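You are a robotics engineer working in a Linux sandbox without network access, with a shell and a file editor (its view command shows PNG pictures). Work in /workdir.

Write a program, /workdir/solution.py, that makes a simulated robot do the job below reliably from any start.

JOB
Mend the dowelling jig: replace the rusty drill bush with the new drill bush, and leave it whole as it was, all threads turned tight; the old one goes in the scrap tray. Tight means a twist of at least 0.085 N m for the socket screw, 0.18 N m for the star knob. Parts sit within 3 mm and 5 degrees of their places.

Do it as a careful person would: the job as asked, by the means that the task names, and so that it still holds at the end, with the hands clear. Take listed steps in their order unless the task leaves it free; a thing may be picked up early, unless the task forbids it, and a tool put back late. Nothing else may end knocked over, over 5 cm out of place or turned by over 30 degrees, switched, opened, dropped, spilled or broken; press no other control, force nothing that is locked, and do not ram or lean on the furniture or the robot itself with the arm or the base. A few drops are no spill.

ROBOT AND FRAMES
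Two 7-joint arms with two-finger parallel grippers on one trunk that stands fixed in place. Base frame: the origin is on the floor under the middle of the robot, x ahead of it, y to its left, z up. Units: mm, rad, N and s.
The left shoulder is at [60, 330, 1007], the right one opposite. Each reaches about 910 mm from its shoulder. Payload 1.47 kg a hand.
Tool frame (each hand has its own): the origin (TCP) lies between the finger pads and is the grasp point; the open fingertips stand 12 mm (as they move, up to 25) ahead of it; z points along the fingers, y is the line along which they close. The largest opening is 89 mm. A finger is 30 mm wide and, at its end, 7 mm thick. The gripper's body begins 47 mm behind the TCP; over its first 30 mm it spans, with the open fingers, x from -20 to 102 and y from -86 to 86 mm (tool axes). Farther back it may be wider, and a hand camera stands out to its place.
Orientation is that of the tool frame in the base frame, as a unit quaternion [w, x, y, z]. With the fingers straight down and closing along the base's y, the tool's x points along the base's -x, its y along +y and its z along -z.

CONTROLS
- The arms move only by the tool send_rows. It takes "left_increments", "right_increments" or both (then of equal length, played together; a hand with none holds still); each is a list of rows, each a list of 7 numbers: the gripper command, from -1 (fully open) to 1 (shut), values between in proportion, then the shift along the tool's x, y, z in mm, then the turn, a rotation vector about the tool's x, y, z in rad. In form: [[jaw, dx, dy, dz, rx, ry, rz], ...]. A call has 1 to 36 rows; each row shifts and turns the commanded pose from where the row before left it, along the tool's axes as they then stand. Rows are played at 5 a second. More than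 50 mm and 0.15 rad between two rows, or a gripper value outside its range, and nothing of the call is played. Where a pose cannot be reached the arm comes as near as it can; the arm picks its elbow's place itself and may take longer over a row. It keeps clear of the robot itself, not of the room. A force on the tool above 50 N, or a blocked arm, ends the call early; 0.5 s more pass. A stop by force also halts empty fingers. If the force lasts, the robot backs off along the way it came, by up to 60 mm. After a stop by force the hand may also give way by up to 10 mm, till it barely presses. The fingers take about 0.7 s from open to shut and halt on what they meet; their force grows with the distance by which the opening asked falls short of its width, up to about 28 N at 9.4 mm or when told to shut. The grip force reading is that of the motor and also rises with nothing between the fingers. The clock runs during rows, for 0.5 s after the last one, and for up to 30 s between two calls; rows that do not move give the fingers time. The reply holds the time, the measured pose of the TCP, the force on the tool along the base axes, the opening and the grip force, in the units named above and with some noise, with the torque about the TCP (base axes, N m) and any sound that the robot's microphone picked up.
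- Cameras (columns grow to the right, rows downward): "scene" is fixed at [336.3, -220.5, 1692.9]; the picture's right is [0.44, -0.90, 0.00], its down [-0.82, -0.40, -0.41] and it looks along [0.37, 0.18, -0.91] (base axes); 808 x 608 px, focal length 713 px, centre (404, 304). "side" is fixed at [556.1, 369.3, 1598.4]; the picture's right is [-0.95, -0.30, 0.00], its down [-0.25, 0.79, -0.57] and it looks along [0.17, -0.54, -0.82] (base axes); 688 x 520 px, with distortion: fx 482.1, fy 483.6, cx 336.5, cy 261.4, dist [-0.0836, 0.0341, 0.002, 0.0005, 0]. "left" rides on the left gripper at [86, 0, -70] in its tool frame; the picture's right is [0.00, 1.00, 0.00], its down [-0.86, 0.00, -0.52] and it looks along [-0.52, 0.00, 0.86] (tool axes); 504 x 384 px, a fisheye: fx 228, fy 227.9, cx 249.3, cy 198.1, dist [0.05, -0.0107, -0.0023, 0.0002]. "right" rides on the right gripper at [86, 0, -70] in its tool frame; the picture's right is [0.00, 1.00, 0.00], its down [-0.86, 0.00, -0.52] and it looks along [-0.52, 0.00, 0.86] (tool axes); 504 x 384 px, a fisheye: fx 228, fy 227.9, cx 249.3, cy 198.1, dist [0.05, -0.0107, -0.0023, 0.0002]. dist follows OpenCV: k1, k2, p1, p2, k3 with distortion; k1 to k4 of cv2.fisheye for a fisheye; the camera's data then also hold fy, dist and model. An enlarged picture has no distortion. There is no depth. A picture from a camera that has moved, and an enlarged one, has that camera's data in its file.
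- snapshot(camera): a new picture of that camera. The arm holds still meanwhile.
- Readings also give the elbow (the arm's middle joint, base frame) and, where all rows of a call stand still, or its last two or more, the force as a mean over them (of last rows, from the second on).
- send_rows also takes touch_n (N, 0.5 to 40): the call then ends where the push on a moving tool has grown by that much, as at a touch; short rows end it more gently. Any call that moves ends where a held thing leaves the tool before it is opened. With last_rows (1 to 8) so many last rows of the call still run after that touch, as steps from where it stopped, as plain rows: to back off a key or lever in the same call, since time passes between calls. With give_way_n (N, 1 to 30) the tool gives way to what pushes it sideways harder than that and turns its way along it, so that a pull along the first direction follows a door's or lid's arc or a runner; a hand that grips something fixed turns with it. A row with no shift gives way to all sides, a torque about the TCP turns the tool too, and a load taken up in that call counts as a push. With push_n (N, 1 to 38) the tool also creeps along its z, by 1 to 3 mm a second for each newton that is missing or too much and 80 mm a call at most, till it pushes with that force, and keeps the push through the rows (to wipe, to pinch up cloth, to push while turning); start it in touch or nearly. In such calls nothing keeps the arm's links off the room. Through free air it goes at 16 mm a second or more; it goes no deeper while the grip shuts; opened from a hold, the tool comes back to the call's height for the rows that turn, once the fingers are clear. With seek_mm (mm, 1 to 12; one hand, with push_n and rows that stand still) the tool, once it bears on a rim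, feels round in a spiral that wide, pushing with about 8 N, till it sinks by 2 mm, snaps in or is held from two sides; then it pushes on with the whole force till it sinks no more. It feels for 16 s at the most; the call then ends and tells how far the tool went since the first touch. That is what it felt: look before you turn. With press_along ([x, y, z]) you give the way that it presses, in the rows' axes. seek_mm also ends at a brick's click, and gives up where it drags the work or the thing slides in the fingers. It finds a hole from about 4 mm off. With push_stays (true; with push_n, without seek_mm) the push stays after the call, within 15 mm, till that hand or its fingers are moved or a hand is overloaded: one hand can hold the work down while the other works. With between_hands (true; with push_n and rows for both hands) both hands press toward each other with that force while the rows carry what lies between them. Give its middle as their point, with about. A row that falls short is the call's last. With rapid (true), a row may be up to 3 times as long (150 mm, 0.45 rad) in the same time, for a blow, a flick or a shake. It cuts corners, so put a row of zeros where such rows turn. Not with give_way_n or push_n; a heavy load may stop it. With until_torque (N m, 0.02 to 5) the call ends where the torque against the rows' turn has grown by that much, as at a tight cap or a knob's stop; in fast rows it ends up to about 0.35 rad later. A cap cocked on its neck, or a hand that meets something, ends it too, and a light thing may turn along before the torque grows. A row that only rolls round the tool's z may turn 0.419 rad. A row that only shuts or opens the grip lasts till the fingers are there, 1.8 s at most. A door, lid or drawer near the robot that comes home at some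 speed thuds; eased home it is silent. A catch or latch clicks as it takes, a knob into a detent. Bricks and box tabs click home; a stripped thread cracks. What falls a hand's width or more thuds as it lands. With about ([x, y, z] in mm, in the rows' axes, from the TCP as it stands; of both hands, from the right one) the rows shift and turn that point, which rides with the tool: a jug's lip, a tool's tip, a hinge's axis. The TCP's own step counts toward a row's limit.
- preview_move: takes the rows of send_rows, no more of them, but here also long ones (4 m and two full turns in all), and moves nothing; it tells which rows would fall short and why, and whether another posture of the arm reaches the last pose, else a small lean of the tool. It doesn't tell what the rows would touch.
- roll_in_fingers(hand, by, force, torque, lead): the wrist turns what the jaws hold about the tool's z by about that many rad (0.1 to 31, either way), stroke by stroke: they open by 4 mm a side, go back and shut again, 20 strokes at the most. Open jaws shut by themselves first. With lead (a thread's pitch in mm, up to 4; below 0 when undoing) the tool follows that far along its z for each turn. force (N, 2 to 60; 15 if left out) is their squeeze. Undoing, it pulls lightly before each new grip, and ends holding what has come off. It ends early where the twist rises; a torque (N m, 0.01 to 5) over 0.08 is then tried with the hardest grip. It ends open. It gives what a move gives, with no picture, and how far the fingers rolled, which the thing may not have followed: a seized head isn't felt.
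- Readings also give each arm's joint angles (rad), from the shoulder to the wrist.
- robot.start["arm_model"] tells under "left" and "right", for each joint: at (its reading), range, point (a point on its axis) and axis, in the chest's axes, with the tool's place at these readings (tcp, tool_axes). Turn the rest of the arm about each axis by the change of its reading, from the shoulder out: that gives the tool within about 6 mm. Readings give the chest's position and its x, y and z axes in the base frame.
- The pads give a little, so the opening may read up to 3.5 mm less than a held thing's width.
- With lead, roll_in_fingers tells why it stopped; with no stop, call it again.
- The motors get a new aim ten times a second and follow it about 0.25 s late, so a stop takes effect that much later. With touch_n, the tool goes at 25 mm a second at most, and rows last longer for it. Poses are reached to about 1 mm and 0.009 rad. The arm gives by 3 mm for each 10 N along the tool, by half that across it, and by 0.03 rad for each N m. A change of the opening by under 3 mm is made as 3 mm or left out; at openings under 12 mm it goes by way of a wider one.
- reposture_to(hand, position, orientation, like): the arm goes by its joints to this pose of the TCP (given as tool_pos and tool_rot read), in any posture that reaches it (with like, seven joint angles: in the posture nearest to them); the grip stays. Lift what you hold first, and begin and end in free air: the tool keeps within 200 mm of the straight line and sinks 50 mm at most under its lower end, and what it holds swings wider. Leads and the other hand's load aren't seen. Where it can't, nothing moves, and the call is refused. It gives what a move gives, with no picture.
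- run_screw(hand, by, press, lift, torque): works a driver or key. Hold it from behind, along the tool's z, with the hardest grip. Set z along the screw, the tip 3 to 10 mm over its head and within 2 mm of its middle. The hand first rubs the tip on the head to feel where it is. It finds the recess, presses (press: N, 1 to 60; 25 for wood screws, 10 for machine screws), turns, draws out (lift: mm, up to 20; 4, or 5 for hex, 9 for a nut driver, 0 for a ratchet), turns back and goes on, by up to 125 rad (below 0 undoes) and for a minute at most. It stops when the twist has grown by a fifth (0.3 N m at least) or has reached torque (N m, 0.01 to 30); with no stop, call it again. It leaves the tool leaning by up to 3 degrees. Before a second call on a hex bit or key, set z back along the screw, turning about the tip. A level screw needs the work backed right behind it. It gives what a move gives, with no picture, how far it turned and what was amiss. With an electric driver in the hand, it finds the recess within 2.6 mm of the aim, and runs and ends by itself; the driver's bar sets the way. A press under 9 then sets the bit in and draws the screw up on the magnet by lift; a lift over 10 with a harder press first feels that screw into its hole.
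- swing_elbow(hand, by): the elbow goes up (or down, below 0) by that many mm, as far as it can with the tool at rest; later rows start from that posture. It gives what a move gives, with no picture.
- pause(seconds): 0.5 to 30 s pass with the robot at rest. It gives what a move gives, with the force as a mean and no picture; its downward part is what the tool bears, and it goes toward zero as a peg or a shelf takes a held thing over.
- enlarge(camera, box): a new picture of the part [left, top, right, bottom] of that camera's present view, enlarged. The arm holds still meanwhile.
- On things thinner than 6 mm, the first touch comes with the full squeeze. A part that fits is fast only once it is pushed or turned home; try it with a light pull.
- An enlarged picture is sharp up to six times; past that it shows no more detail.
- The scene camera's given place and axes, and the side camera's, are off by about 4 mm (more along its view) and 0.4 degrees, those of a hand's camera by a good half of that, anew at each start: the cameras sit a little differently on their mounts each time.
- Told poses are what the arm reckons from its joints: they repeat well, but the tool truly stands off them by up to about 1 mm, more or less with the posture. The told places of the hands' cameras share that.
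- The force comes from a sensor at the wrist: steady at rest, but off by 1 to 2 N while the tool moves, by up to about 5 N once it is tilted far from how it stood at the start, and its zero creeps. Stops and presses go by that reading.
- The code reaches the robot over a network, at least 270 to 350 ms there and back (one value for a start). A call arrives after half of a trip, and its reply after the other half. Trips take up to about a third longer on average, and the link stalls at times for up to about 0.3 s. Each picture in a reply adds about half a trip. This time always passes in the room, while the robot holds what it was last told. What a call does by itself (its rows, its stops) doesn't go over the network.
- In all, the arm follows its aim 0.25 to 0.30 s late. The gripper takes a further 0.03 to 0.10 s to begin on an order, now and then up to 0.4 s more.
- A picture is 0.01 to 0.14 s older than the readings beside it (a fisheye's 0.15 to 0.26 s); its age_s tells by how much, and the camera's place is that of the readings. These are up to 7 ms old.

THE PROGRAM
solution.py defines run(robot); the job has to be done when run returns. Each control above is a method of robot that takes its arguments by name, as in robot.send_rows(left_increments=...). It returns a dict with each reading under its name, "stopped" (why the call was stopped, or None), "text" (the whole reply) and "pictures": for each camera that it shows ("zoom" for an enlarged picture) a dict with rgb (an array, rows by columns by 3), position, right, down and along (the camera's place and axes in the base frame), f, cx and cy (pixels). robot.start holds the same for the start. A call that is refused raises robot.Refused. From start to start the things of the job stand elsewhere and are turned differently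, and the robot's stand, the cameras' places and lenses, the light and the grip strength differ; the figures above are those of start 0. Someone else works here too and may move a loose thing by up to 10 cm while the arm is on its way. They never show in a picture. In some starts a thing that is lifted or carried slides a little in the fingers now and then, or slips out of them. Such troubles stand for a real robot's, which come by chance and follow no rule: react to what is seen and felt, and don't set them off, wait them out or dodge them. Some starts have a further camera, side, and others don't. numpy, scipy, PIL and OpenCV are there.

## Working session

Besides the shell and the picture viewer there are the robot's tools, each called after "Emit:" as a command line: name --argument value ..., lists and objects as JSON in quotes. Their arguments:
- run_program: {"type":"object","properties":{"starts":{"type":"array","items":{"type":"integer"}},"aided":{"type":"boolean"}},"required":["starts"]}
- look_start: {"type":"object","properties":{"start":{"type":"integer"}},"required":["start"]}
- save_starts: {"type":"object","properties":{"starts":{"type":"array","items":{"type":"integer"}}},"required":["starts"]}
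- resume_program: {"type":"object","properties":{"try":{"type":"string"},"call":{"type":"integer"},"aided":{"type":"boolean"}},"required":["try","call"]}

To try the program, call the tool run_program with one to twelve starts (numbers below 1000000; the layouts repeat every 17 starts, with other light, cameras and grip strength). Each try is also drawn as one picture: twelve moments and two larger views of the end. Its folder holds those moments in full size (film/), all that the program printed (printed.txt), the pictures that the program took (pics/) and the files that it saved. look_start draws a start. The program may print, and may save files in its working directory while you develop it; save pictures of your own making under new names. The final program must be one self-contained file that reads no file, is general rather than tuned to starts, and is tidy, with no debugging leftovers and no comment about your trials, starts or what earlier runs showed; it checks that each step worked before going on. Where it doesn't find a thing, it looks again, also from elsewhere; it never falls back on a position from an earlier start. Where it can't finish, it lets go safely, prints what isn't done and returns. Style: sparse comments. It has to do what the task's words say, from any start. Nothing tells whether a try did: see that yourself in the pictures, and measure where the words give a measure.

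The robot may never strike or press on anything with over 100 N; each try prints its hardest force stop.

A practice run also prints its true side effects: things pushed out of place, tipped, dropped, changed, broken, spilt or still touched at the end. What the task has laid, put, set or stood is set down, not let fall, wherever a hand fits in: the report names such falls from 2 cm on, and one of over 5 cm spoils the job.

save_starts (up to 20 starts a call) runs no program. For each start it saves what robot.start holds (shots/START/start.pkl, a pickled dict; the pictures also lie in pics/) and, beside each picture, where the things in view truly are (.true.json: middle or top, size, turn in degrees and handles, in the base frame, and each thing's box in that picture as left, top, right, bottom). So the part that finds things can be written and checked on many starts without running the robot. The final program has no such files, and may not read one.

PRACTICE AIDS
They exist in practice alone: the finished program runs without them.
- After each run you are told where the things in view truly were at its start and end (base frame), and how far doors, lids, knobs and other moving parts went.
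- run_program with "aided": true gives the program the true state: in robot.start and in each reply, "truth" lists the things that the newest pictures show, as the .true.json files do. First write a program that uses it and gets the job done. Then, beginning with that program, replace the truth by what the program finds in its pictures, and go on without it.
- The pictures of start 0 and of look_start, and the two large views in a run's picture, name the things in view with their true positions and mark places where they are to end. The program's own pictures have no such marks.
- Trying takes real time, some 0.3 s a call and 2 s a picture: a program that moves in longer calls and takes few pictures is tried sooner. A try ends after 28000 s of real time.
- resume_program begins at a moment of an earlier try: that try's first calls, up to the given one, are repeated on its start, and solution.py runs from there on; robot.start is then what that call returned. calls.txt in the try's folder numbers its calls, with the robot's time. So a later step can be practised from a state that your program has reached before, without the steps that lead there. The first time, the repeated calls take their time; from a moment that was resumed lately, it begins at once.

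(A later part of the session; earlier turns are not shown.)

```bash
cd /workdir && cat src/e_bench.py; sed -n 1,200p src/f_hands.py
```

```text
# ---------------------------------------------------------------- knowing where things are

MAT, BENCH = 749.0, 740.0
SURE = 0.6          # share of an outline that must be seen to believe a pose
QUARTER = PI / 2


class Bench:
    """The things on the bench, and the looking that keeps their poses true."""

    def __init__(self, robot):
        self.link = Link(robot)
        self.right, self.left = Arm(self.link, 'right'), Arm(self.link, 'left')
        self.fixed = {name: np.eye(4) for name in ('scene', 'side') if name in robot.start['pictures']}
        lengthwise, crosswise, sixfold = (0, PI), (QUARTER, -QUARTER), np.arange(6) * PI / 3
        anyhow = np.arange(72) * PI / 36
        lying = ((0, QUARTER - 0.15), (0, QUARTER + 0.09))
        bush_grips = [Grip((0, 0, 33), 14, 6, anyhow, 7), Grip((0, 0, 36.5), 14, 3.5, anyhow, 8),
                      Grip((0, 0, 22), 20, 6, anyhow, 8), Grip((0, 0, 20), 40, 5, lengthwise, 14, -QUARTER),
                      Grip((0, 0, 7), 14, 5, anyhow[::2], 8)]
        self.board = Part('board', board_shape(), 2 * PI)
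        self.holder = Part('screw holder', holder_shape(), PI)
        self.block = Part('key block', block_shape(), PI)
        self.tray = Part('scrap tray', tray_shape(), PI, is_yellow)
        self.key = Part('hex key', key_shape(), PI, is_red,
                        [Grip((0, 0, 104), 20, 20, lengthwise, 20), Grip((0, 0, 104), 76, 6, crosswise)],
                        [(0, QUARTER), (0, QUARTER - 0.07)], 41)
        self.body = Part('jig', body_shape(), 2 * PI, is_painted,
                         [Grip((u, 0, 24), 56, 5, lengthwise, 16) for u in (-42, 42)])
        self.plate = Part('keeper plate', plate_shape(), 2 * PI, None, [Grip((0, 0, 5), 52, 3, lengthwise)], (), 33)
        self.bar = Part('stop bar', bar_shape(), PI, is_red,
                        [Grip((0, 0, 8), 18, 0.5, lengthwise, 9), Grip((0, 0, 8), 16, 4, lengthwise)],
                        [(0, QUARTER)], 23)
        self.knob = Part('star knob', knob_shape(), PI / 3, None, [Grip((0, 0, 15), 28, 7, sixfold, 11)], (), 7)
        self.screws = [Part('socket screw', screw_shape(), 0, None,
                            [Grip((6.5 * np.sign(u), 0, 23), 10, 1.4, lengthwise, 5), Grip((0, 0, 23), 10, 1.4, anyhow, 8)],
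                            lying[:1], 20) for u, _ in SCREW_SEATS]
        self.bushes = [Part('drill bush', bush_shape(), 0, None, bush_grips, lying, 20) for _ in BUSH_SEATS]
        self.new = Part('new bush', bush_shape(), 0, None, bush_grips, (*lying, (0, PI)), 20)
        seats = [(self.key, self.block, frame((0, 0, 4), QUARTER)), (self.plate, self.body, frame((0, 0, 34))),
                 (self.bar, self.body, frame((*STUD, 44))), (self.knob, self.body, frame((*STUD, 60))),
                 *((screw, self.plate, frame((*at, -10))) for screw, at in zip(self.screws, SCREW_SEATS)),
                 *((bush, self.body, frame((*at, 10))) for bush, at in zip(self.bushes, BUSH_SEATS))]
        for part, *seat in seats:
            part.parent, part.offset = part.seat = seat
        self.fittings = {self.holder: (-70, 250, 0), self.block: (-72, -250, 0), self.tray: (85, -250, 0)}
        self.parts = [self.board, *self.fittings, self.body, self.new] + [part for part, _, _ in seats]

    def root(self, part):
        while isinstance(part.parent, Part) and part is not self.key:
            part = part.parent
        return part

    def known(self, *without):
        return [p for p in self.parts if self.board.offset is not None and not self.root(p).lost
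                and not any(p.rides_on(other) for other in without)]

    def figure(self, part):
        """The shape of a part with all that rides on it."""
        def within(p):
            return np.eye(4) if p is part else within(p.parent) @ p.offset
        shape = Shape()
        for p in self.parts:
            if p.rides_on(part):
                shape.add(p.shape, within(p), outlined=p is part or p is not self.key)
        return shape

    def relief(self, *without, kept=()):
        held = [arm.held for arm in (self.left, self.right) if arm.held]
        things = [(p.shape, p.pose) for p in self.known(*without, *held)]
        things += [(Shape(50).box(200, 440, 0, 260, (345, 0)), self.board.pose), *kept]      # the leaflet's stand
        return Relief([Shape().add(shape, T, False) for shape, T in things], BENCH)

    def zoom(self, camera, points, *subjects):
        """A view from a hand (an Arm) or a fixed camera, with all but its subjects as cover."""
        if isinstance(camera, Arm):
            view = camera.picture(points)
        else:
            picture = self.link.enlarge(camera, self.link.robot.start['pictures'][camera], points)
            view = View(picture, self.fixed[camera] @ camera_pose(picture), Shape())
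        for part in self.known(*subjects):
            view.cover.add(part.shape, part.pose, False)
        return view

    @staticmethod
    def around(points, margin):
        return (points[:, None] + margin * grid((-1, 1), (-1, 1), [0])).reshape(-1, 3)

    def rate(self, view, part, shape, T):
        share = 1.0 if part.colour is None or part is self.body else view.colour_share(shape, T, part.colour)
        return view.score(shape, T) * min(1.0, 0.3 + 10 * share)

    def match(self, view, part, T, radius=8.0, turn=0.12, ways=FLAT):
        """The best (rating, pose) of a part near an expected pose."""
        shape = self.figure(part)
        middle = carry(T, shape.skin.mean(0))
        size = norm(carry(T, shape.skin)[:, :2] - middle[:2], axis=1).max()
        step = max(radius / 9, 0.7)
        turns = [0] if not part.period and tilt_of(T) < 0.3 else spread(-turn, turn, 1.5 * step / size)
        found = view.sweep(shape, [twist([0, 0, 0], a * UP, middle) @ T for a in turns], radius, step)
        poses = [fit([view], shape, F, ways, 1.5 * step + 0.5) for _, F in found[:2]]
        return max(((self.rate(view, part, shape, F), F) for F in poses), key=lambda f: f[0], default=(0, T))

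    def scan(self, view, part, centre, radius):
        """Likely (rating, pose) of a part lying anyhow within a radius, best first."""
        shape, relief = self.figure(part), self.relief(part, self.key)
        size = np.ptp(shape.skin, axis=0).max()
        step, cell = np.clip(size / 30, 1.5, 4), max(24, size / 2.5)
        if part.colour:
            mask = part.colour(*view.rgb.astype(float).transpose(2, 0, 1))
        else:
            mask = np.hypot(*(norm(g, axis=2) for g in view.slopes(1))) > 0.07
        mask = mask.astype(np.uint8)
        for _, corners, _, size_of in view.cover.solids:
            if size_of < 100 and part is not self.body and corners[:, 2].max() > MAT + 5:
                hull = cv2.convexHull(np.clip(view.project(corners)[0], -3000, 3000).astype(np.int32))
                cv2.fillConvexPoly(mask, hull, 0)
                cv2.polylines(mask, [hull], True, 0, 5)
        total = cv2.integral(np.pad(mask, 100))
        span, found = spread(-radius, radius, cell), []
        for xy in centre[:2] + grid(span, span):
            floor = min(relief.under(xy), MAT + 44)
            pixel, scale = view.project(np.array([*xy, floor + 15]))
            if not view.inside(pixel):
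                continue
            (u, v), r = pixel.astype(int) + 100, min(int(0.7 * cell / scale), 99)
            if (total[v + r, u + r] + total[v - r, u - r] - total[v + r, u - r] - total[v - r, u + r]) * scale < 25:
                continue
            floors = {floor, min(floor, MAT)} if part is not self.body else {MAT}
            poses = [part.resting(rest, xy, yaw, z) for z in floors for rest in part.rests
                     for yaw in self.yaws(part, rest, 3.5 * step / size)]
            found += view.sweep(shape, poses, 0.6 * cell, step)[:4]
        found = [(merit, T) for merit, T in found if relief.buried(carry(T, shape.skin), MAT + 5) < 0.12]
        poses = [fit([view], shape, T, FLAT, 1.5 * step) for _, T in distinct(found, shape, 4)[:24]]
        return distinct([(self.rate(view, part, shape, T), T) for T in poses], shape, 1)

    @staticmethod
    def yaws(part, rest, step):
        period = part.period if abs(rest[2, 2]) > 0.9 else 2 * PI
        return spread(0, period, step)[:-1] if period else np.zeros(1)

    def locate_board(self):
        """The board's pose, and the fixed camera that shows it."""
        middle, shape = np.array([720, -100, MAT]), board_shape()
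        for part, at in self.fittings.items():
            shape.add(part.shape, frame(at))
        for camera in self.fixed:
            view = self.zoom(camera, self.around(middle[None], 420), *self.parts)
            found = view.sweep(shape, [frame(middle, yaw) for yaw in spread(-0.3, 0.3, 0.025)], 240, 6)
            T = fit([view], shape, found[0][1], FLAT, 9)
            if view.score(shape, T) > 0.35:
                return T, camera
        raise Trouble('the board was not found')

    def place_board(self, T):
        self.board.pose = T
        for part, at in self.fittings.items():
            part.pose = T @ frame(at)

    def follow_board(self):
        """If the board has slid, take all that stands on it to have gone along."""
        old, (new, _) = self.board.pose, self.locate_board()
        if norm(carry(new, self.board.shape.skin) - carry(old, self.board.shape.skin), axis=1).max() > 6:
            for part in self.parts:
                if part.parent is None and (abs(carry(inv(old), part.pose[:3, 3])[:2]) < [155, 320]).all():
                    part.pose = new @ inv(old) @ part.pose

    def survey(self):
        """Find the board and the jig on it."""
        T, camera = self.locate_board()
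        self.place_board(T)
        self.body.pose, self.new.pose = T, T @ frame((45, 290, 0))
        self.body.lost = self.new.lost = True
        view = self.zoom(camera, carry(T, self.board.shape.skin), self.body)
        for rating, T in self.scan(view, self.body, T[:3, 3], 340)[:1]:
            if rating > SURE:
                self.body.pose, self.body.lost = T, False


# ---------------------------------------------------------------- handling things

LEANS = np.radians(np.arange(-180, 180, 10))


class Plan:
    """An arm, its grasp in the part's frame, the part's goal, and by how much the grasp is too shallow."""

    def __init__(self, arm, grip, grasp, goal, shallow):
        self.arm, self.grip, self.grasp, self.goal, self.shallow = arm, grip, grasp, goal, shallow


class Handler(Bench):
    """Finds, takes, carries and puts down."""
    SAFE = MAT + 120    # an empty hand travels above this

    def parking(self, arm):
        return arm.posed(arm.shoulder * [1, 1, 0] + [520, -210 * arm.side, 980])

    def park(self, arm):
        if apart(arm.pose, self.parking(arm)) > 30:
            self.travel(arm, self.parking(arm))

    def leave(self):
        self.park(self.right)
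        self.park(self.left)

    def hand(self, arm, opening=0):
        points = hand_points(round(max(arm.width, opening)))
        if arm.held:
            points = np.vstack([points, carry(arm.held.offset, self.figure(arm.held).skin)])
        return points

    def go(self, arm, goal, opening=0):
        self.park(self.left if arm is self.right else self.right)
        self.travel(arm, goal, 0 if arm.held else opening)

    def travel(self, arm, goal, opening=0):
        """Rise, pass over whatever is in the way and come down; a load is carried low, slowly and by feel."""
        relief, points, start = self.relief(), self.hand(arm, opening), arm.pose
        poses = [start] + arm.between(start, goal, 9, 0.046)
        over = 7 if arm.held else 12
        need = np.array([T[2, 3] + over - relief.clearance(points, T, 12) for T in poses])
        need = np.array([need[max(i - 2, 0):i + 3].max() for i in range(len(need))])
        if not arm.held and norm(goal[:2, 3] - start[:2, 3]) > 30:
            need = np.maximum(need, self.SAFE)
        index = np.arange(len(poses))
        level = np.linspace(start[2, 3], goal[2, 3], len(poses))
        if arm.held:
            level = np.maximum(start[2, 3] - 9 * index, goal[2, 3] - 9 * index[::-1]).clip(level.min())
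        heights = np.maximum(level, (need - 9 * abs(index[:, None] - index)).max(1))
        route = [raised(poses[i], heights[i] - poses[i][2, 3]) for i in sorted({*index[::3], index[-1]})]
        rows = []
        if heights[0] > start[2, 3] + 0.01:
            rows = arm.rows_through(arm.between(start, route[0], 25, 0.1)) + arm.rest_rows()
        if opening:
            arm.set_jaw(opening)
        rows += arm.rows_through(route[1:], route[0])
        if heights[-1] > goal[2, 3] + 0.01:
            rows += arm.rest_rows() + arm.rows_through(arm.between(route[-1], goal, 20, 0.1), route[-1])
        arm.arrive(arm.send(rows, touch_n=8) if arm.held else arm.send(rows), goal)

    def clear_over(self, arm, T):
        """A pose, raised as far as the hand and its load need to be clear of things."""
        return raised(T, max(8 - self.relief().clearance(self.hand(arm), T, 12), 0))

    @staticmethod
    def lookout(point, height, arms, roll=0.0, back=60):
        """An arm, and its pose for a look at a point with the fingers about so far short of it."""
        for short, lean in sorted(grid(spread(-40, 200, 20), (0, 0.36)), key=lambda w: abs(w[0] - back) + 130 * w[1]):
            for arm in arms:
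                pos = carry(arm.posed((*point[:2], height), roll), (-short, 0, 0))
                T = arm.posed(pos, roll, unit(lean * arm.outward(pos, -UP) - UP))
                if arm.spare(T) > 15 and norm((pos - arm.shoulder)[:2]) > 470 + 250 * lean:
                    return arm, T
        return None, None

    def arms_for(self, point):
        near = self.right.spare(self.right.posed((*point[:2], MAT + 150))) > -40
        return [self.right, self.left] if near or point[1] < 0 else [self.left, self.right]

    def see(self, arm, part):
        """Measure a part from where the hand is."""
        part = self.root(part)
        if not (self.measure(arm, part, 8, 0.12) or self.measure(arm, part, 24, 0.3)):
            part.lost = True
            raise Trouble(f'the {part.name} is not where it was')

    def measure(self, arm, part, radius, turn):
        outline = carry(part.pose, self.figure(part).skin)
        view = self.zoom(arm, self.around(outline, radius), part)
        rating, T = self.match(view, part, part.pose, radius, turn, np.eye(6) if part is self.key else FLAT)
        if rating > SURE:
            part.pose = T
        return rating > SURE

    def refine(self, arm, part):
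        """A close look at one part of the jig; gives whether it is there."""
        view = self.zoom(arm, self.around(carry(part.pose, part.shape.skin), 6), part)
        ways = FLAT if part.period else SHIFT
        poses = [part.pose]
        if part is self.plate and part.seated:       # loose, it may tip over the edges of the bushes' collars
            poses = [self.body.pose @ part.seat[1] @ frame(roll=-tip) for tip in (0, 0.05, 0.1)]
        T = max((fit([view], part.shape, T, ways, 2.0) for T in poses), key=lambda T: view.score(part.shape, T))
        if view.score(part.shape, T) > 0.4:
            part.pose = T
            return True
        return False

    def search(self, part):
        """Look for a part near its last place, then farther off and from other sides."""
        part.attach(None)
        part.lost = True
        self.leave()
        self.follow_board()
        middle = np.array([*carry(part.pose, part.shape.skin.mean(0))[:2], MAT])
        tiles = middle + 230 * np.array([(0, -1, 0), (0, 1, 0), (1, 0, 0), (-1, 0, 0), (0, -2, 0)])
        looks = [(middle, source) for source in ('scene', 0.0, 'side', 2.0, -2.0)]
        for centre, source in looks + [(tile, source) for source in ('scene', 0.0) for tile in tiles]:
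            if source in self.fixed:
                self.leave()
            elif isinstance(source, str):
                continue
            else:
                source, T = self.lookout(centre, MAT + 230, self.arms_for(centre), source, 0)
                if source is None:
                    continue
                self.go(source, T, 89)
            view = self.zoom(source, self.around(centre[None], 130), part)
            for rating, T in self.scan(view, part, centre, 130)[:2]:
                if rating > 0.5 and self.confirm(part, T):
                    return
        raise Trouble(f'the {part.name} was not found')

    def confirm(self, part, T):
        """Check a likely pose from close by and aslant, against the other ways the part may lie there."""
        points = carry(T, part.shape.skin)
        middle, floors = points.mean(0), {points[:, 2].min()}
        arm, goal = self.lookout(middle, MAT + 150, self.arms_for(middle), back=0)
        if arm is None:
            return False
        self.go(arm, goal, 89)
        view = self.zoom(arm, self.around(points, 14), part)
        relief = self.relief(part)
        if min(floors) < MAT + 1:
            floors = set(relief.under(self.around(middle[None], 14)).clip(max=MAT))

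        def merit(found):
            points = carry(found[1], part.shape.skin)
            return found[0] - 0.1 * (abs(relief.under(points.mean(0), 4) - points[:, 2].min()) > 3)
        poses = [raised(T, floor - points[:, 2].min()) for floor in floors]
        poses += [part.resting(rest, middle[:2], yaw, floor) for floor in floors for rest in part.rests
                  for yaw in self.yaws(part, rest, 0.8) + yaw_of(T) if len(part.rests) > 1]
        rating, T = max((self.match(view, part, T, 12, 0.4) for T in poses), key=merit)
        if rating > SURE + 0.1:
            part.pose, part.lost = T, False
        return not part.lost

    def find(self, part):
        if self.root(part).lost:
            self.search(self.root(part))

    def inspect(self, arm):
        """Measure how the held part sits in the fingers; it seldom slides along their width."""
        part, point = arm.held, arm.held_grip.point
        shape, turns = self.figure(part), np.kron(np.eye(2), arm.pose[:3, :3])
        for radius, ways in ((3, turns[:, 1:]), (12, turns[:, 1:]), (12, turns)):
            view = self.zoom(arm, self.around(carry(part.pose, shape.skin), radius + 2), part)
            moves = grid(spread(-radius, radius, radius / 3), spread(-radius, radius, radius / 2) / 40)
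            poses = [arm.pose @ twist([0, 0, dz], [0, turn, 0], carry(part.offset, point)) @ part.offset
                     for dz, turn in moves]
            found = view.sweep(shape, poses, 1 if ways is not turns else radius, radius / 5)[:4]
            poses = [fit([view], shape, T, ways, 1.5, point) for T in [part.pose] + [T for _, T in found]]
            ratings = [view.score(shape, T) - 0.03 * norm(carry(T - part.pose, point)) ** 0.5 for T in poses]
            if max(ratings) > SURE:
                part.pose = poses[np.argmax(ratings)]
                return
        raise Trouble(f'the {part.name} sits badly in the fingers')

    @staticmethod
    def grasps(part, arm, leans, roll, most_cant):
        """(cost, grip, heading, lean) for the ways that a hand can come at a part, best first."""
        found = []
        for rank, grip in enumerate(part.grips):
            for heading, lean in grid(grip.headings, leans):
                T = part.pose @ grip.tool(heading, lean)
                slope, cant = np.arccos(np.clip(-T[2, 2], -1, 1)), abs(T[2, 1])
                if slope < 0.92 and cant < most_cant and arm.reaches(T, 45):
                    cost = 12 * slope + 20 * cant + 3 * rank + abs(arm.roll(T) - roll) + arm.strain(T)
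                    found.append((cost, grip, heading, lean))
        return sorted(found, key=lambda f: f[0])

    @staticmethod
    def crowding(grip, T, relief):
        """A cost that grows as things come close to the hand; infinite where it does not fit."""
        cost = np.inf
        for margin in (1, 2, 3, 4):
            if any(relief.clearance(hand_points(width), T, margin) < 0.5 for width in (grip.opening, grip.width)):
```

```bash
cd /workdir && sed -n 200,400p src/f_hands.py
```

```text
            if any(relief.clearance(hand_points(width), T, margin) < 0.5 for width in (grip.opening, grip.width)):
                break
            cost = 2.0 * (4 - margin)
        return cost

    def best_goal(self, arm, grip, grasp, goals, relief, roll=0.0, least=np.inf):
        best = None
        for cost, goal in goals:
            if cost >= least:
                break
            T = goal @ grasp
            cost += 0.5 * abs(arm.roll(T) - roll) + 6 * np.arccos(np.clip(-T[2, 2], -1, 1)) + arm.strain(T)
            if cost < least and T[2, 2] < -0.6 and arm.reaches(T, 30):
                cost += self.crowding(grip, T, relief)
                if cost < least:
                    best, least = goal, cost
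        return least, best

    def plan(self, part, goals, arms, leans=(0.0,), roll=0.0, most_cant=0.2):
        """The cheapest arm, grasp and goal with which a part can be taken and put, or None."""
        relief, best, least = self.relief(part), None, np.inf
        for rank, arm in enumerate(arms):
            for cost, grip, heading, lean in self.grasps(part, arm, leans, roll, most_cant):
                cost += 4 * rank
                if cost >= least:
                    break
                depths = spread(min(grip.depth, 3.5), grip.depth, 1)[::-1]
                for depth, aside in grid(depths, [0, 7, -7] if abs(lean) > 0.01 else [0]):
                    grasp = grip.tool(heading, lean, depth, aside)
                    crowding = self.crowding(grip, part.pose @ grasp, relief)
                    if crowding < np.inf and grip.spans(part.shape, grasp):
                        cost += crowding + min(grip.depth - depth, 4) / 2
                        more, goal = self.best_goal(arm, grip, grasp, goals, relief, roll, least - cost)
                        if goal is not None:
                            best, least = Plan(arm, grip, grasp, goal, grip.depth - depth), cost + more
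                        break
        return best

    def spots(self, part, rest=np.eye(4)):
        """Free places for a part that leave room for the larger ones still on the jig."""
        kept = []
        for larger in (self.plate, self.bar):
            if larger is part:
                break
            if larger.seated:
                kept += [(larger.shape, T) for _, T in self.free_places(larger, np.eye(4), kept)[:1]]
        return self.free_places(part, rest, kept) or self.free_places(part, rest, [])

    def free_places(self, part, rest, kept):
        """(cost, pose) of places on the mat in easy reach of the right hand, best first."""
        relief, here, found = self.relief(part, kept=kept), part.pose, []
        room = relief.room(MAT)
        places = carry(self.board.pose, grid(spread(-150, 150, 10), spread(-310, 310, 10), [0]))
        reach = norm((places - self.right.shoulder)[:, :2], axis=1)
        places = places[(reach > 490) & (reach < 690) & (room[relief.cells(places)] > 20)]
        outward = unit((places - self.right.shoulder)[:, :2])
        near_key = np.maximum(130 - norm((places - self.block.pose[:3, 3])[:, :2], axis=1), 0)
        for turn in np.arange(-12, 12) * PI / 12:
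            T = part.resting(rest, np.zeros(2), yaw_of(here) + turn, MAT)
            foot = carry(T, part.shape.skin)[::3] * [1, 1, 0]
            free = room[relief.cells(places[:, None] + foot)].min(0)
            cost = (norm((places - here[:3, 3])[:, :2], axis=1) / 40 + abs(turn) * (part.period > 2)
                    + np.maximum(36 - free, 0) / 2.5 + near_key / 10 + 1e3 * (free < 12))
            cost += 8 * (norm(T[:2, 2]) + outward @ T[:2, 2])       # a lying part points its top at the hand
            found += [(cost[i], frame((*places[i, :2], 0)) @ T) for i in np.argsort(cost)[:12] if cost[i] < 1e3]
        return sorted(found, key=lambda f: f[0])

    def approach(self, part, choose):
        """Plan, look from over the part, and bring the open fingers round it; gives the plan."""
        for _ in range(3):
            self.find(part)
            plan = choose()
            if plan is None:
                raise Trouble(f'there is no way to take the {part.name}')
            arm, T = plan.arm, part.pose @ plan.grasp
            rise = max(self.SAFE - T[2, 3], 45)
            while rise > 45 and arm.spare(raised(T, rise)) < 8:
                rise -= 5
            self.go(arm, raised(T, rise), max(plan.grip.opening, 60))
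            self.see(arm, part)
            if apart(T, part.pose @ plan.grasp) < 10:
                break
        if part is not self.root(part):
            self.refine(arm, part)
        T = part.pose @ plan.grasp
        over = self.clear_of(part, T, 4)
        arm.set_jaw(plan.grip.opening)
        arm.move(over, 20)
        arm.settle(over, within=max(0.7, (plan.grip.opening - plan.grip.width) / 9))
        deeper = min(plan.shallow, 3)
        if arm.feel(T @ frame((0, 0, deeper)), 2.5 if deeper else 4) > deeper + 2.5:
            raise Trouble(f'the fingers met something over the {part.name}')
        return plan

    def take(self, part, choose):
        plan = self.approach(part, choose)
        plan.arm.shut(part, plan.grip)
        plan.arm.hold(part, plan.grip)
        return plan

    @staticmethod
    def draw_out(arm):
        """Lift the held part straight out of its seat, easing it where it binds."""
        part, top = arm.held, arm.pose[2, 3] + arm.held.travel + 4
        for _ in range(3):
            way = top - arm.pose[2, 3]
            if not arm.send(arm.shift_rows(way * UP, int(way / 4) + 1), touch_n=6):
                return
            side = arm.force * [1, 1, 0]
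            arm.send(arm.shift_rows(unit(side) * min(norm(side) / 3, 1)))
        raise Trouble(f'the {part.name} is stuck')

    def put(self, arm, goal):
        """Set the held part down by feel."""
        T = goal @ inv(arm.held.offset)
        self.go(arm, raised(T, 17 if arm.held is self.plate else 8))
        arm.feel(raised(T, -7), 2, 3)
        self.let_go(arm)

    def let_go(self, arm, parent=None):
        part = arm.held
        arm.release(arm.held_grip.opening, parent)
        if parent is None:
            self.lay(part)
        self.withdraw(arm, part)

    def clear_of(self, part, T, gap):
        """A tool pose drawn back along its fingers until their tips are a gap short of the part."""
        points = carry(inv(T) @ part.pose, self.figure(part).skin)
        return T @ frame((0, 0, points[:, 2].min() - tip_ahead(20) - gap))

    def withdraw(self, arm, part):
        arm.move(self.clear_of(part, arm.pose, 12), 15)

    def lay(self, part):
        """Take a part that was let go to be lying in its nearest rest."""
        T = part.pose
        middle = carry(T, part.shape.skin)
        middle = (middle.min(0) + middle.max(0))[:2] / 2
        rest = max(part.rests, key=lambda R: R[2, 2] * T[2, 2] + norm(R[2, :2]) * norm(T[2, :2]))
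        yaw = yaw_of(T) if abs(rest[2, 2]) > 0.9 else np.arctan2(T[1, 2], T[0, 2]) - np.arctan2(rest[1, 2], rest[0, 2])
        part.pose = part.resting(rest, middle, yaw, min(self.relief(part).under(middle), MAT + 4))

    def set_aside(self, arm):
        """Put the held part on a free place, in the rest that suits the grasp best."""
        part = arm.held
        for height, rest in ((height, rest) for height in (0, 6) for rest in part.rests):
            spots = [(cost, raised(T, height)) for cost, T in self.spots(part, rest)]
            _, goal = self.best_goal(arm, arm.held_grip, inv(part.offset), spots, self.relief())
            if goal is not None:
                return self.put(arm, raised(goal, -height))
        raise Trouble(f'there is no room for the {part.name}')

    def handy(self, part):
        """Whether a part stands upright and clear on the mat, in reach of the right hand."""
        if part.parent is not None or tilt_of(part.pose) > 0.1:
            return False
        clear = self.relief(part).clearance(part.shape.skin, raised(part.pose, 3), 8) > 0
        return clear and self.plan(part, [(0, part.pose)], [self.right]) is not None

    def fetch(self, part):
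        """Bring a loose part, however it lies, to stand handy."""
        arms = [self.right, self.left]

        def choose():
            plans = (self.plan(part, self.spots(part, rest), arms, LEANS, most_cant=cant)
                     for cant in (0.2, 0.5) for rest in part.rests[:2])
            return next((plan for plan in plans if plan), None)
        for _ in range(5):
            self.find(part)
            if self.handy(part):
                return
            plan = self.take(part, choose)
            self.put(plan.arm, plan.goal)
        raise Trouble(f'the {part.name} could not be stood up')
```

```bash
cd /workdir && sed -n 1,340p src/g_job.py
```

```text
# ---------------------------------------------------------------- threads

class Thread:
    """A knob or screw between the fingers, turned stroke by stroke; pitch 1 mm."""

    def __init__(self, arm, part, grip):
        self.arm, self.part, self.grip = arm, part, grip
        self.about = carry(inv(arm.pose), part.pose[:3, 3]) * [1, 0, 0] * (grip.point[0] != 0)
        self.centre = np.append(part.pose[:2, 3], (part.pose @ grip.tool(0))[2, 3])
        self.zero, self.rest = arm.force[2], arm.torque
        # An off-centre grip keeps the fingers clear of the next bush over this much roll.
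        free = 2.0 if grip.point[0] else 2 * PI
        self.ends = {way: np.clip(arm.turn + way * free, -arm.ROLL, arm.ROLL) for way in (-1, 1)}

    def regrip(self, way):
        arm = self.arm
        back = self.ends[-way] - arm.turn
        if self.part.period:
            back = self.part.period * np.trunc(back / self.part.period)
        arm.set_jaw(self.grip.opening)
        drop = arm.pose[2, 3] - self.centre[2]
        if arm.send(arm.rest_rows() + arm.roll_rows(back, self.about, drop) + arm.rest_rows(2)):
            raise Trouble(f'the fingers met something beside the {self.part.name}')
        self.zero, self.rest = arm.force[2], arm.torque
        miss = self.centre - carry(arm.pose, self.about)
        if norm(miss) > 0.8:
            arm.send(arm.shift_rows(0.85 * miss))
        arm.shut(self.part, self.grip)

    def stroke(self, way, **options):
        """Turn as far as the wrist goes; gives the angle and whether the twist stopped it."""
        arm, first = self.arm, self.arm.turn
        angle = self.ends[way] - first
        ahead = 0 if 'push_n' in options else angle / (2 * PI)
        stopped = arm.send(arm.roll_rows(angle, self.about, ahead), **options)
        if arm.width < self.grip.width - 4:
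            raise Trouble(f'the fingers slid off the {self.part.name}')
        return abs(arm.turn - first), bool(stopped)

    def is_free(self):
        """Try with a light pull."""
        arm = self.arm
        arm.send(arm.shift_rows(3 * UP, 2) + arm.rest_rows(2))
        free = arm.force[2] > self.zero - 2
        arm.send(arm.shift_rows(-2.5 * UP if free else -3 * UP))
        return free


def tighten(arm, about, rest, torque):
    """Turn on in small steps until the twist, read at rest, is reached; gives whether it was."""
    for _ in range(40):
        lack = torque - (arm.torque - rest)
        if lack <= 0:
            return True
        step = min(np.clip(1.5 * lack, 0.03, 0.25), arm.ROLL + 0.1 - arm.turn)
        if step < 0.02:
            break
        arm.send(arm.roll_rows(step, about, most=0.08))
    return False


def relax(arm, about, rest):
    """Turn back until the twist is gone."""
    for _ in range(8):
        if arm.torque - rest < 0.03:
            break
        arm.send(arm.roll_rows(-0.03, about))


class Socket:
    """The held key over a screw's socket, turned stroke by stroke."""
    OFFSETS = [(0, 0), (0.8, 0), (-0.8, 0), (0, 0.8), (0, -0.8), (1.6, 0), (-1.6, 0)]

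    def __init__(self, arm, head):
        self.arm, self.tip, self.head, self.rest = arm, arm.held.offset[:3, 3], np.array(head), arm.torque
        self.hover(2.5, (0, 3.5))
        self.touch(6)
        self.head[2] = self.height

    @property
    def height(self):
        return carry(self.arm.pose, self.tip)[2]

    def hover(self, height, offset=(0, 0)):
        arm, key = self.arm, self.arm.held
        rise = self.head[2] + height - self.height
        if rise > 1:
            arm.send(arm.shift_rows(rise * UP, 2))
        goal = frame(self.head + height * UP, yaw_of(key.pose)) @ inv(key.offset)
        arm.settle(goal @ frame((*offset, 0)), self.tip, 0.3)

    def touch(self, depth):
        way = self.height - self.head[2] + depth
        self.arm.send(self.arm.shift_rows(-way * UP, int(way / 1.5) + 1), touch_n=2.5)

    def enter(self, way):
        """Set the key in, with the wrist free to turn that way."""
        arm = self.arm
        self.hover(2.5)
        back = PI / 3 * np.trunc((-way * arm.ROLL - arm.turn) * 3 / PI)
        if back:
            arm.send(arm.roll_rows(back, self.tip))
        for offset in self.OFFSETS:
            self.hover(2, offset)
            self.rest, first = arm.torque, arm.turn
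            self.touch(6)
            if self.height > self.head[2] - 2:
                arm.send(arm.roll_rows(1.1 * way, self.tip, most=0.07), push_n=3, until_torque=0.04)
            if self.height < self.head[2] - 2:
                self.head[:2] = carry(arm.pose, self.tip)[:2]
                return
            self.hover(2, offset)
            arm.send(arm.roll_rows(first - arm.turn, self.tip))
        raise Trouble('the key does not find the socket')

    def turn(self, angle):
        """Turn by an angle; clockwise, only until the twist rises. Gives whether it rose."""
        arm, way = self.arm, np.sign(angle)
        while angle * way > 0.1:
            if self.height > self.head[2] - 2 or way * arm.turn > arm.ROLL - 0.4:
                self.enter(way)
            first, options = arm.turn, {'until_torque': 0.05} if way > 0 else {}
            step = way * min(abs(angle), arm.ROLL - way * first)
            stopped = arm.send(arm.roll_rows(step, self.tip, step / (2 * PI), 0.15), **options)
            angle -= arm.turn - first
            self.head[2] -= (arm.turn - first) / (2 * PI)
            if stopped:
                return True
        return False

    def tighten(self, torque):
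        for _ in range(4):
            if self.turn(6 * PI) and tighten(self.arm, self.tip, self.rest, torque):
                return relax(self.arm, self.tip, self.rest)
            relax(self.arm, self.tip, self.rest)
        raise Trouble('a screw does not get tight')

    def leave(self):
        self.arm.send(self.arm.shift_rows(16 * UP, 5))


# ---------------------------------------------------------------- the job

class Job(Handler):
    SCREW_TORQUE, KNOB_TORQUE = 0.13, 0.25
    THREAD = 5.0        # a free screw stands this much over a tight one

    def __init__(self, robot):
        super().__init__(robot)
        self.old = self.home = None
        self.turned = {part: 0.0 for part in (self.knob, *self.screws)}
        self.free, self.tight, self.seized = set(), set(), set()

    def unfold(self):
        for arm in (self.left, self.right):
            arm.unfold(self.parking(arm))
        self.survey()

    def sight(self, arm, part):
        """Learn how a hand's camera sits, from three sides of a still part."""
        views, poses, tools = [], [], []
        self.find(part)
        way = (part.pose[:3, 3] - arm.shoulder) * [1, 1, 0]
        spot = arm.shoulder + unit(way) * np.clip(norm(way), 480, 670)
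        for roll in (-2.1, 0.0, 2.1):
            self.go(arm, arm.posed((*spot[:2], MAT + 146), roll), 89)
            view = self.zoom(arm, self.around(carry(part.pose, self.figure(part).skin), 20), part)
            rating, T = self.match(view, part, part.pose, 20, 0.15, LEVEL)
            if rating < SURE:
                part.lost = True
                raise Trouble(f'the {part.name} is not where it was')
            views, poses, tools = views + [view], poses + [T], tools + [arm.pose]
        T, mend = calibrate(views, tools, self.figure(part), poses)
        if min(view.score(self.figure(part), T) for view in views) < SURE:
            raise Trouble(f'the views of the {part.name} do not agree')
        arm.mend = frame((0, 0, T[2, 3] - MAT)) @ mend @ arm.mend
        part.pose = raised(T, MAT - T[2, 3])

    def align(self):
        """Learn the right hand's camera on the jig, and the fixed cameras from it."""
        body = self.body
        self.sight(self.right, body)
        self.leave()
        for camera in self.fixed:
            view = self.zoom(camera, self.around(carry(body.pose, body.shape.skin), 45), body)
            rating, T = self.match(view, body, body.pose, 24, 0.04)
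            if rating > SURE:
                self.fixed[camera] = body.pose @ inv(T) @ self.fixed[camera]
        self.place_board(self.locate_board()[0])
        self.home = body.pose

    def find(self, part):
        before = self.body.pose if self.body.lost and self.home is not None else None
        super().find(part)
        if before is not None:
            self.home = self.body.pose @ inv(before) @ self.home

    def level(self):
        """Learn the right hand's true height by a touch on the knob."""
        arm = self.right
        self.arrange()
        self.go(arm, arm.posed(carry(self.knob.pose, (0, 0, 90))), 89)
        self.see(arm, self.body)
        goal = arm.posed(carry(self.knob.pose, (0, 0, 22 + tip_ahead(14))))
        arm.set_jaw(14)
        arm.move(raised(goal, 8), 15)
        if arm.feel(raised(goal, -7), 1.5, 2.5) < 1:
            raise Trouble('the knob was not felt')
        error = goal[2, 3] - arm.pose[2, 3]
        arm.sag, arm.mend = arm.sag + error, frame((0, 0, error)) @ arm.mend
        arm.move(raised(arm.pose, 12))

    def leeway(self, T):
        """By how much the jig, at this pose, lies within the right hand's reach and clear of the key."""
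        points = carry(T, [(*at, 0) for at in (*SCREW_SEATS, STUD)])[:, :2]
        reach = norm(points - self.right.shoulder[:2], axis=1)
        handle = carry(self.block.pose, [(0, y, 0) for y in (-30, 0, 30)])[:, :2]
        return min(692 - reach.max(), reach.min() - 480, norm(points[:, None] - handle, axis=2).min() - 108)

    def slid(self, move):
        """The jig's pose after a move (x, y, turn)."""
        return twist((*move[:2], 0), move[2] * UP, self.body.pose[:3, 3]) @ self.body.pose

    def move_to(self, T):
        return np.array([*(T - self.body.pose)[:2, 3], wrap(yaw_of(T) - yaw_of(self.body.pose))])

    def drag(self, moves, gap):
        """Slide the jig by the first of the moves whose way is clear."""
        body = self.body

        def choose():
            relief = self.relief(body)
            room, foot = relief.room(MAT), body.shape.skin[body.shape.skin[:, 2] < 1]

            def free(move):
                return room[relief.cells(carry(self.slid(move), foot))].min()
            now = free(np.zeros(3))
            clear = (move for move in moves() if all(free(move * k) >= min(gap, now + 2 * k * gap - 1)
                                                     for k in np.linspace(1, 0.125, 8)))
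            goals = [(0.3 * i, self.slid(move)) for i, move in zip(range(40), clear)]
            return self.plan(body, goals, [self.right, self.left])
        plan = self.take(body, choose)
        arm, move = plan.arm, self.move_to(plan.goal)
        route = [raised(self.slid(move * k), 0.6) @ inv(body.offset)
                 for k in spread(0, 1, 5 / norm(move * [1, 1, 100]))[1:]]
        stopped = arm.send(arm.rows_through(route) + arm.rest_rows(3), touch_n=13)
        self.let_go(arm)
        self.see(arm, body)
        if stopped:
            self.leave()
            self.follow_board()
            raise Trouble('the jig does not slide freely')

    def arrange(self):
        """Have the jig where the right hand can work on it."""
        def moves():
            moves = grid(spread(-140, 140, 10), spread(-140, 140, 10), spread(-0.4, 0.4, 0.2))
            for move in moves[np.argsort(norm(moves * [1, 1, 80], axis=1))]:
                if self.leeway(self.slid(move)) > 10:
                    yield move
        self.find(self.body)
        if self.leeway(self.body.pose) < 0:
            self.drag(moves, 10)

    def return_jig(self):
        self.find(self.body)
        if norm(self.move_to(self.home) * [1, 1, 100]) > 25:
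            self.drag(lambda: (self.move_to(self.home) * k for k in np.arange(10, 3, -1) / 10), 3)

    def thread(self, part, way):
        """Bring the fingers round a knob or screw of the jig."""
        self.arrange()
        roll = -2.4 * way if part.period else 0.0
        plan = self.approach(part, lambda: self.plan(part, [(0, part.pose)], [self.right], roll=roll))
        return Thread(self.right, part, plan.grip)

    def undo(self, part):
        """Turn a knob or screw until a pull finds it free; the fingers stay shut on it."""
        thread = self.thread(part, -1)
        for _ in range(15):
            thread.regrip(-1)
            self.turned[part] += thread.stroke(-1)[0] / (2 * PI)
            if self.turned[part] > 4.5 and thread.is_free():
                self.free.add(part)
                return thread
        self.seized.add(part)
        raise Trouble(f'the {part.name} does not come free')

    def hang_screws(self, height):
        for screw in self.screws:
            if screw.seated:
                screw.offset = raised(screw.seat[1], height)

    def remove_knob(self):
        if self.knob.seated:
            thread = self.undo(self.knob)
            arm, knob = self.right, self.knob
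            rise = np.clip(arm.pose[2, 3] - thread.centre[2], 0, 2)
            knob.pose = frame((*arm.pose[:2, 3], knob.pose[2, 3] + knob.travel + rise / 2), yaw_of(arm.pose))
            arm.hold(knob, thread.grip)
            arm.move(raised(arm.pose, 12))
            self.see(arm, self.body)
            self.set_aside(arm)
        self.fetch(self.knob)

    def lift_off(self, part):
        if part.seated:
            self.arrange()
            plan = self.take(part, lambda: self.plan(part, self.spots(part), [self.right]))
            arm = plan.arm
            if tilt_of(part.pose) > 0.02:
                arm.move(frame(part.pose[:3, 3] + 0.5 * UP, yaw_of(part.pose)) @ inv(part.offset))
            self.draw_out(arm)
            if part is self.plate:
                self.hang_screws(0)
            try:
                self.put(arm, plan.goal)
            finally:
                if part is self.plate:
                    self.hang_screws(10)
        self.fetch(part)

    def free_screws(self):
        for screw in self.screws:
            if screw in self.seized:
                self.crack(screw)
            if screw not in self.free:
                self.return_key()
                thread = self.undo(screw)
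                screw.offset = raised(screw.seat[1], self.THREAD)
                self.right.release(thread.grip.opening)
                self.withdraw(self.right, screw)

    def pick_rusty(self):
        self.arrange()
        for roll in (0.0, 2.0, -2.0):
            arm, T = self.lookout(self.body.pose[:3, 3], MAT + 140, [self.right], roll)
            if arm is None:
```

```bash
cd /workdir && sed -n 340,700p src/g_job.py
```

```text
            if arm is None:
                continue
            self.go(arm, T, 89)
            self.see(arm, self.body)
            view = self.zoom(arm, self.around(carry(self.body.pose, self.body.shape.skin), 5), *self.bushes)
            shares = [view.colour_share(bush.shape, bush.pose, is_brown) for bush in self.bushes]
            if max(shares) > 0.2 + sorted(shares)[1]:
                self.old = self.bushes[np.argmax(shares)]
                self.old.name, self.new.seat = 'rusty bush', self.old.seat
                return
        raise Trouble('no bush looks rusty')

    def scrapped(self):
        self.find(self.old)
        middle = carry(inv(self.tray.pose) @ self.old.pose, (0, 0, 20))
        return self.old.parent is None and (abs(middle) < [38, 50, 35]).all()

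    def scrap(self):
        old, tray = self.old, self.tray

        def choose():
            places = grid([-14, 0, 14], [-20, 0, 20], [4])
            goals = [(norm(at[:2]) / 20, tray.pose @ frame(at, yaw)) for at in places for yaw in np.arange(24) * PI / 12]
            return self.plan(old, sorted(goals, key=lambda f: f[0]), [self.right], LEANS)
        self.find(tray)
        if self.scrapped():
            return
        if old.seated:
            self.arrange()
        elif choose() is None:
            self.fetch(old)
        seated = old.seated
        plan = self.take(old, choose)
        arm, place = plan.arm, inv(tray.pose) @ plan.goal
        if seated:
            self.draw_out(arm)
        self.go(arm, raised(plan.goal @ inv(old.offset), 24))
        self.see(arm, tray)
        self.put(arm, tray.pose @ place)
        self.see(arm, old)
        if not self.scrapped():
            raise Trouble('the rusty bush is not in the tray')

    def seats(self, part):
        parent, offset = part.seat
        yaws = [0] if part.period > 2 else np.arange(24) * PI / 12
        return [(0, parent.pose @ offset @ frame(yaw=yaw)) for yaw in yaws]

    def bring(self, part, roll=0.0):
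        """Take a loose part so that it can be put in its seat."""
        def choose():
            return self.plan(part, self.seats(part), [self.right], LEANS, roll)
        self.find(part)
        if choose() is None:
            self.fetch(part)
        return self.take(part, choose).goal

    def aim(self, arm, parent, place, height):
        """Look at the held part and at what takes it, then bring it to a height over its place there."""
        def tool(height):
            return raised(parent.pose @ place, height) @ inv(arm.held.offset)
        hover = tool(height + 12)
        steps = ((-70, 0, 0), (0, 60, 0), (0, -60, 0), (0, 0, 0)) if arm.held is self.plate else ((-25, 0, 0), (0, 0, 0))
        looks = [frame(hover[:3, :3] @ step * [1, 1, 0]) @ hover for step in steps]
        looks = [self.clear_over(arm, T) for T in looks]
        self.go(arm, next((T for T in looks if arm.spare(T) > 8), looks[-1]))
        self.see(arm, parent)
        self.inspect(arm)
        self.travel(arm, self.clear_over(arm, tool(height)))
        arm.settle(raised(tool(0), arm.pose[2, 3] - tool(0)[2, 3]), arm.held.offset[:3, 3], 0.7)
        if arm.feel(tool(height), 3) > 2:
            raise Trouble(f'the {arm.held.name} met something over its place')
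        arm.settle(tool(height), arm.held.offset[:3, 3])
        return tool

    def insert(self, arm, goal, short=0.0):
        """Slide the held part into its seat, to so much short of home."""
        part, parent = arm.held, arm.held.seat[0]
        place = inv(parent.pose) @ goal
        for _ in range(3):
            tool = self.aim(arm, parent, place, part.travel + 3)
            for dx, dy in ((0, 0), (1, 0), (-1, 0), (0, 1), (0, -1)):
                way = arm.pose[2, 3] - tool(short - 3)[2, 3]
                arm.send(arm.shift_rows(-way * UP, int(way / 2.5) + 1), touch_n=4 if short else 8)
                if arm.pose[2, 3] < tool(short + 3)[2, 3]:
                    return
                height = arm.pose[2, 3] - tool(0)[2, 3] + 2
                arm.move(tool(height))
                arm.settle(tool(height) @ frame((dx, dy, 0)), part.offset[:3, 3])
            arm.move(tool(part.travel + 10), 6)
        raise Trouble(f'the {part.name} does not go in')

    def seat(self, arm, goal, short=0.0):
        part = arm.held
        self.insert(arm, goal, short)
        self.let_go(arm, part.seat[0])
        part.offset = raised(part.seat[1], short)

    def check_seated(self, part):
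        """Look from above whether a part sits in its place."""
        arm, expected = self.right, part.pose
        for roll in (arm.turn, 0.0, 2.0):
            _, T = self.lookout(expected[:3, 3], max(MAT + 140, expected[2, 3] + part.shape.skin[:, 2].max() + 50),
                                [arm], roll)
            if T is None:
                continue
            self.go(arm, T, 89)
            self.see(arm, part)
            expected = part.pose
            if part is self.key or self.refine(arm, part) and apart(part.pose, expected) < 3 + (part in self.screws):
                part.pose = expected
                return
            part.pose = expected
        part.attach(None)
        part.lost = True
        raise Trouble(f'the {part.name} is not in its place')

    def install(self, part, short=0.0):
        if not part.seated:
            self.arrange()
            goal = self.bring(part)
            if part is self.plate:
                self.hang_screws(0)
            try:
                self.seat(self.right, goal, short)
            finally:
                if part is self.plate:
                    self.hang_screws(self.THREAD if part.seated else 10)
        self.check_seated(part)

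    def start_screws(self):
        """Run both screws most of the way down; one alone would lever the plate up."""
        for screw in self.screws:
            if screw in self.free:
                self.install(screw, self.THREAD)
                thread, turns = self.thread(screw, 1), 0.0
                for _ in range(12):
                    thread.regrip(1)
                    turned = thread.stroke(1, until_torque=0.05)[0] / (2 * PI)
                    if turns or not thread.is_free():
                        turns += turned
                        thread.centre[2] -= turned
                    if turns > 4:
                        break
                self.right.release(thread.grip.opening)
                self.withdraw(self.right, screw)
                if turns < 3:
                    raise Trouble('a screw does not run down')
                screw.offset = raised(screw.seat[1], self.THREAD + 0.5 - turns)
                self.free.discard(screw)

    def take_key(self):
        arm, key = self.right, self.key
        if arm.held is key:
            return
        if not key.seated:
            self.return_key()
        self.take(key, lambda: self.plan(key, [(0, key.pose)], [arm]))
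        self.draw_out(arm)

    def return_key(self):
        arm, key = self.right, self.key
        if not key.seated:
            if arm.held is key:
                goal = self.best_goal(arm, arm.held_grip, inv(key.offset), self.seats(key), self.relief())[1]
                goal = self.seats(key)[0][1] @ frame(yaw=PI) if goal is None else goal
            else:
                goal = self.bring(key)
            self.seat(arm, goal)
            self.check_seated(key)

    def socket(self, screw, way):
        """Bring the key over a screw, with the wrist free to turn that way."""
        arm = self.right
        if not arm.held:
            self.arrange()
        self.take_key()
        head = carry(screw.pose, (0, 0, 26))
        yaw = yaw_of(arm.posed(head + 110 * UP, -1.9 * way) @ self.key.offset)
        place = inv(self.body.pose) @ frame(head, yaw)
        self.aim(arm, self.body, place, 5)
        return Socket(arm, (self.body.pose @ place)[:3, 3])

    def crack(self, screw):
        """Loosen with the key a screw that the fingers could not turn."""
        socket = self.socket(screw, -1)
        socket.turn(-4)
        socket.leave()
        self.seized.discard(screw)
        self.turned[screw] = 0.6

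    def level_plate(self):
        """Turn one screw down until it levers the plate against the other, then ease it off."""
        screw = self.screws[1]
        socket = self.socket(screw, 1)
        if not socket.turn(7 * PI):
            raise Trouble('a screw does not come down on the plate')
        socket.turn(-2.8)
        socket.leave()
        screw.offset = screw.seat[1]

    def tighten_screws(self):
        for screw in self.screws:
            if screw not in self.tight:
                socket = self.socket(screw, 1)
                socket.tighten(self.SCREW_TORQUE)
                socket.leave()
                screw.offset = screw.seat[1]
                self.tight.add(screw)

    def start_knob(self):
        """Set the knob on the stud and turn it until a pull finds it held."""
        arm, knob = self.right, self.knob
        self.arrange()
        goal = self.bring(knob, -2.5)
        for _ in range(4):
            zero = arm.force[2]
            self.insert(arm, goal, knob.travel)
            thread = Thread(arm, knob, arm.held_grip)
            thread.zero = zero
            thread.stroke(1, push_n=3, until_torque=0.1)
            arm.ease()
            if not thread.is_free():
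                arm.forget(self.body)
                knob.pose = frame((self.body.pose @ knob.seat[1])[:3, 3], yaw_of(knob.pose))
                thread.centre[2] = (knob.pose @ thread.grip.tool(0))[2, 3] + 1
                return thread
            arm.move(raised(arm.pose, 6))
        raise Trouble('the knob does not take the thread')

    def fit_knob(self):
        arm, knob = self.right, self.knob
        thread = self.thread(knob, 1) if knob.seated else self.start_knob()
        for _ in range(14):
            thread.regrip(1)
            if thread.stroke(1, until_torque=0.08)[1]:
                if arm.turn > 1.5:
                    thread.regrip(1)
                if tighten(arm, thread.about, thread.rest, self.KNOB_TORQUE):
                    break
        else:
            raise Trouble('the knob does not get tight')
        relax(arm, thread.about, thread.rest)
        knob.pose = frame(knob.pose[:3, 3], yaw_of(arm.pose))
        arm.release(thread.grip.opening)
        self.withdraw(arm, knob)
        self.check_seated(knob)

    def recover(self):
        """Empty both hands and lift them clear."""
        for arm in (self.right, self.left):
            part = arm.held
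            if part is self.body:
                self.let_go(arm)
            elif part:
                if self.clear_over(arm, arm.pose)[2, 3] > arm.pose[2, 3]:
                    self.draw_out(arm)
                self.inspect(arm)
                self.find(self.body)
                if part is self.key:
                    self.return_key()
                else:
                    self.set_aside(arm)
            elif arm.pose[2, 3] < self.SAFE:
                arm.release(arm.width + 6 * (arm.jaw > 0.99))
                arm.move(raised(arm.pose, 40), 10)

    def unload(self):
        """Set down, right where it is, whatever a hand still holds."""
        for arm in (self.right, self.left):
            part = arm.held
            if part:
                arm.feel(raised(arm.pose, BENCH - arm.pose[2, 3]), 4)
                part.lost = True
                self.let_go(arm)

    def steps(self):
        return [('look over the bench', self.unfold),
                ('measure the jig', self.align),
                ('measure the left of the board', lambda: self.sight(self.left, self.holder)),
                ('find the new bush', lambda: self.find(self.new)),
                ('feel the height of the jig', self.level),
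                ('fetch the new bush', lambda: self.fetch(self.new)),
                ('take the knob off', self.remove_knob),
                ('take the stop bar off', lambda: self.lift_off(self.bar)),
                ('undo the screws', self.free_screws),
                ('take the keeper plate off', lambda: self.lift_off(self.plate)),
                ('tell the rusty bush', self.pick_rusty),
                ('scrap the rusty bush', self.scrap),
                ('fit the new bush', lambda: self.install(self.new)),
                ('fit the keeper plate', lambda: self.install(self.plate)),
                ('run the screws down', self.start_screws),
                ('level the plate', self.level_plate),
                ('tighten the screws', self.tighten_screws),
                ('put the key back', self.return_key),
                ('fit the stop bar', lambda: self.install(self.bar)),
                ('fit and tighten the knob', self.fit_knob),
                ('slide the jig back', self.return_jig),
                ('take the hands away', self.leave)]

    @staticmethod
    def attempt(step, tries, mend=lambda: None):
        for _ in range(tries):
            try:
                step()
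                return True
            except Trouble as why:
                print(f'  {why}')
            mend()
        return False

    def make_safe(self):
        if not self.attempt(self.recover, 3):
            self.attempt(self.unload, 2)

    def work(self):
        steps = self.steps()
        for i, (name, step) in enumerate(steps):
            print(name)
            if not self.attempt(step, 5, self.make_safe):
                print('Not done: ' + ', '.join(name for name, _ in steps[i:]) + '.')
                self.attempt(self.leave, 1)
                return
        print('The jig is mended.')


def run(robot):
    Job(robot).work()
```

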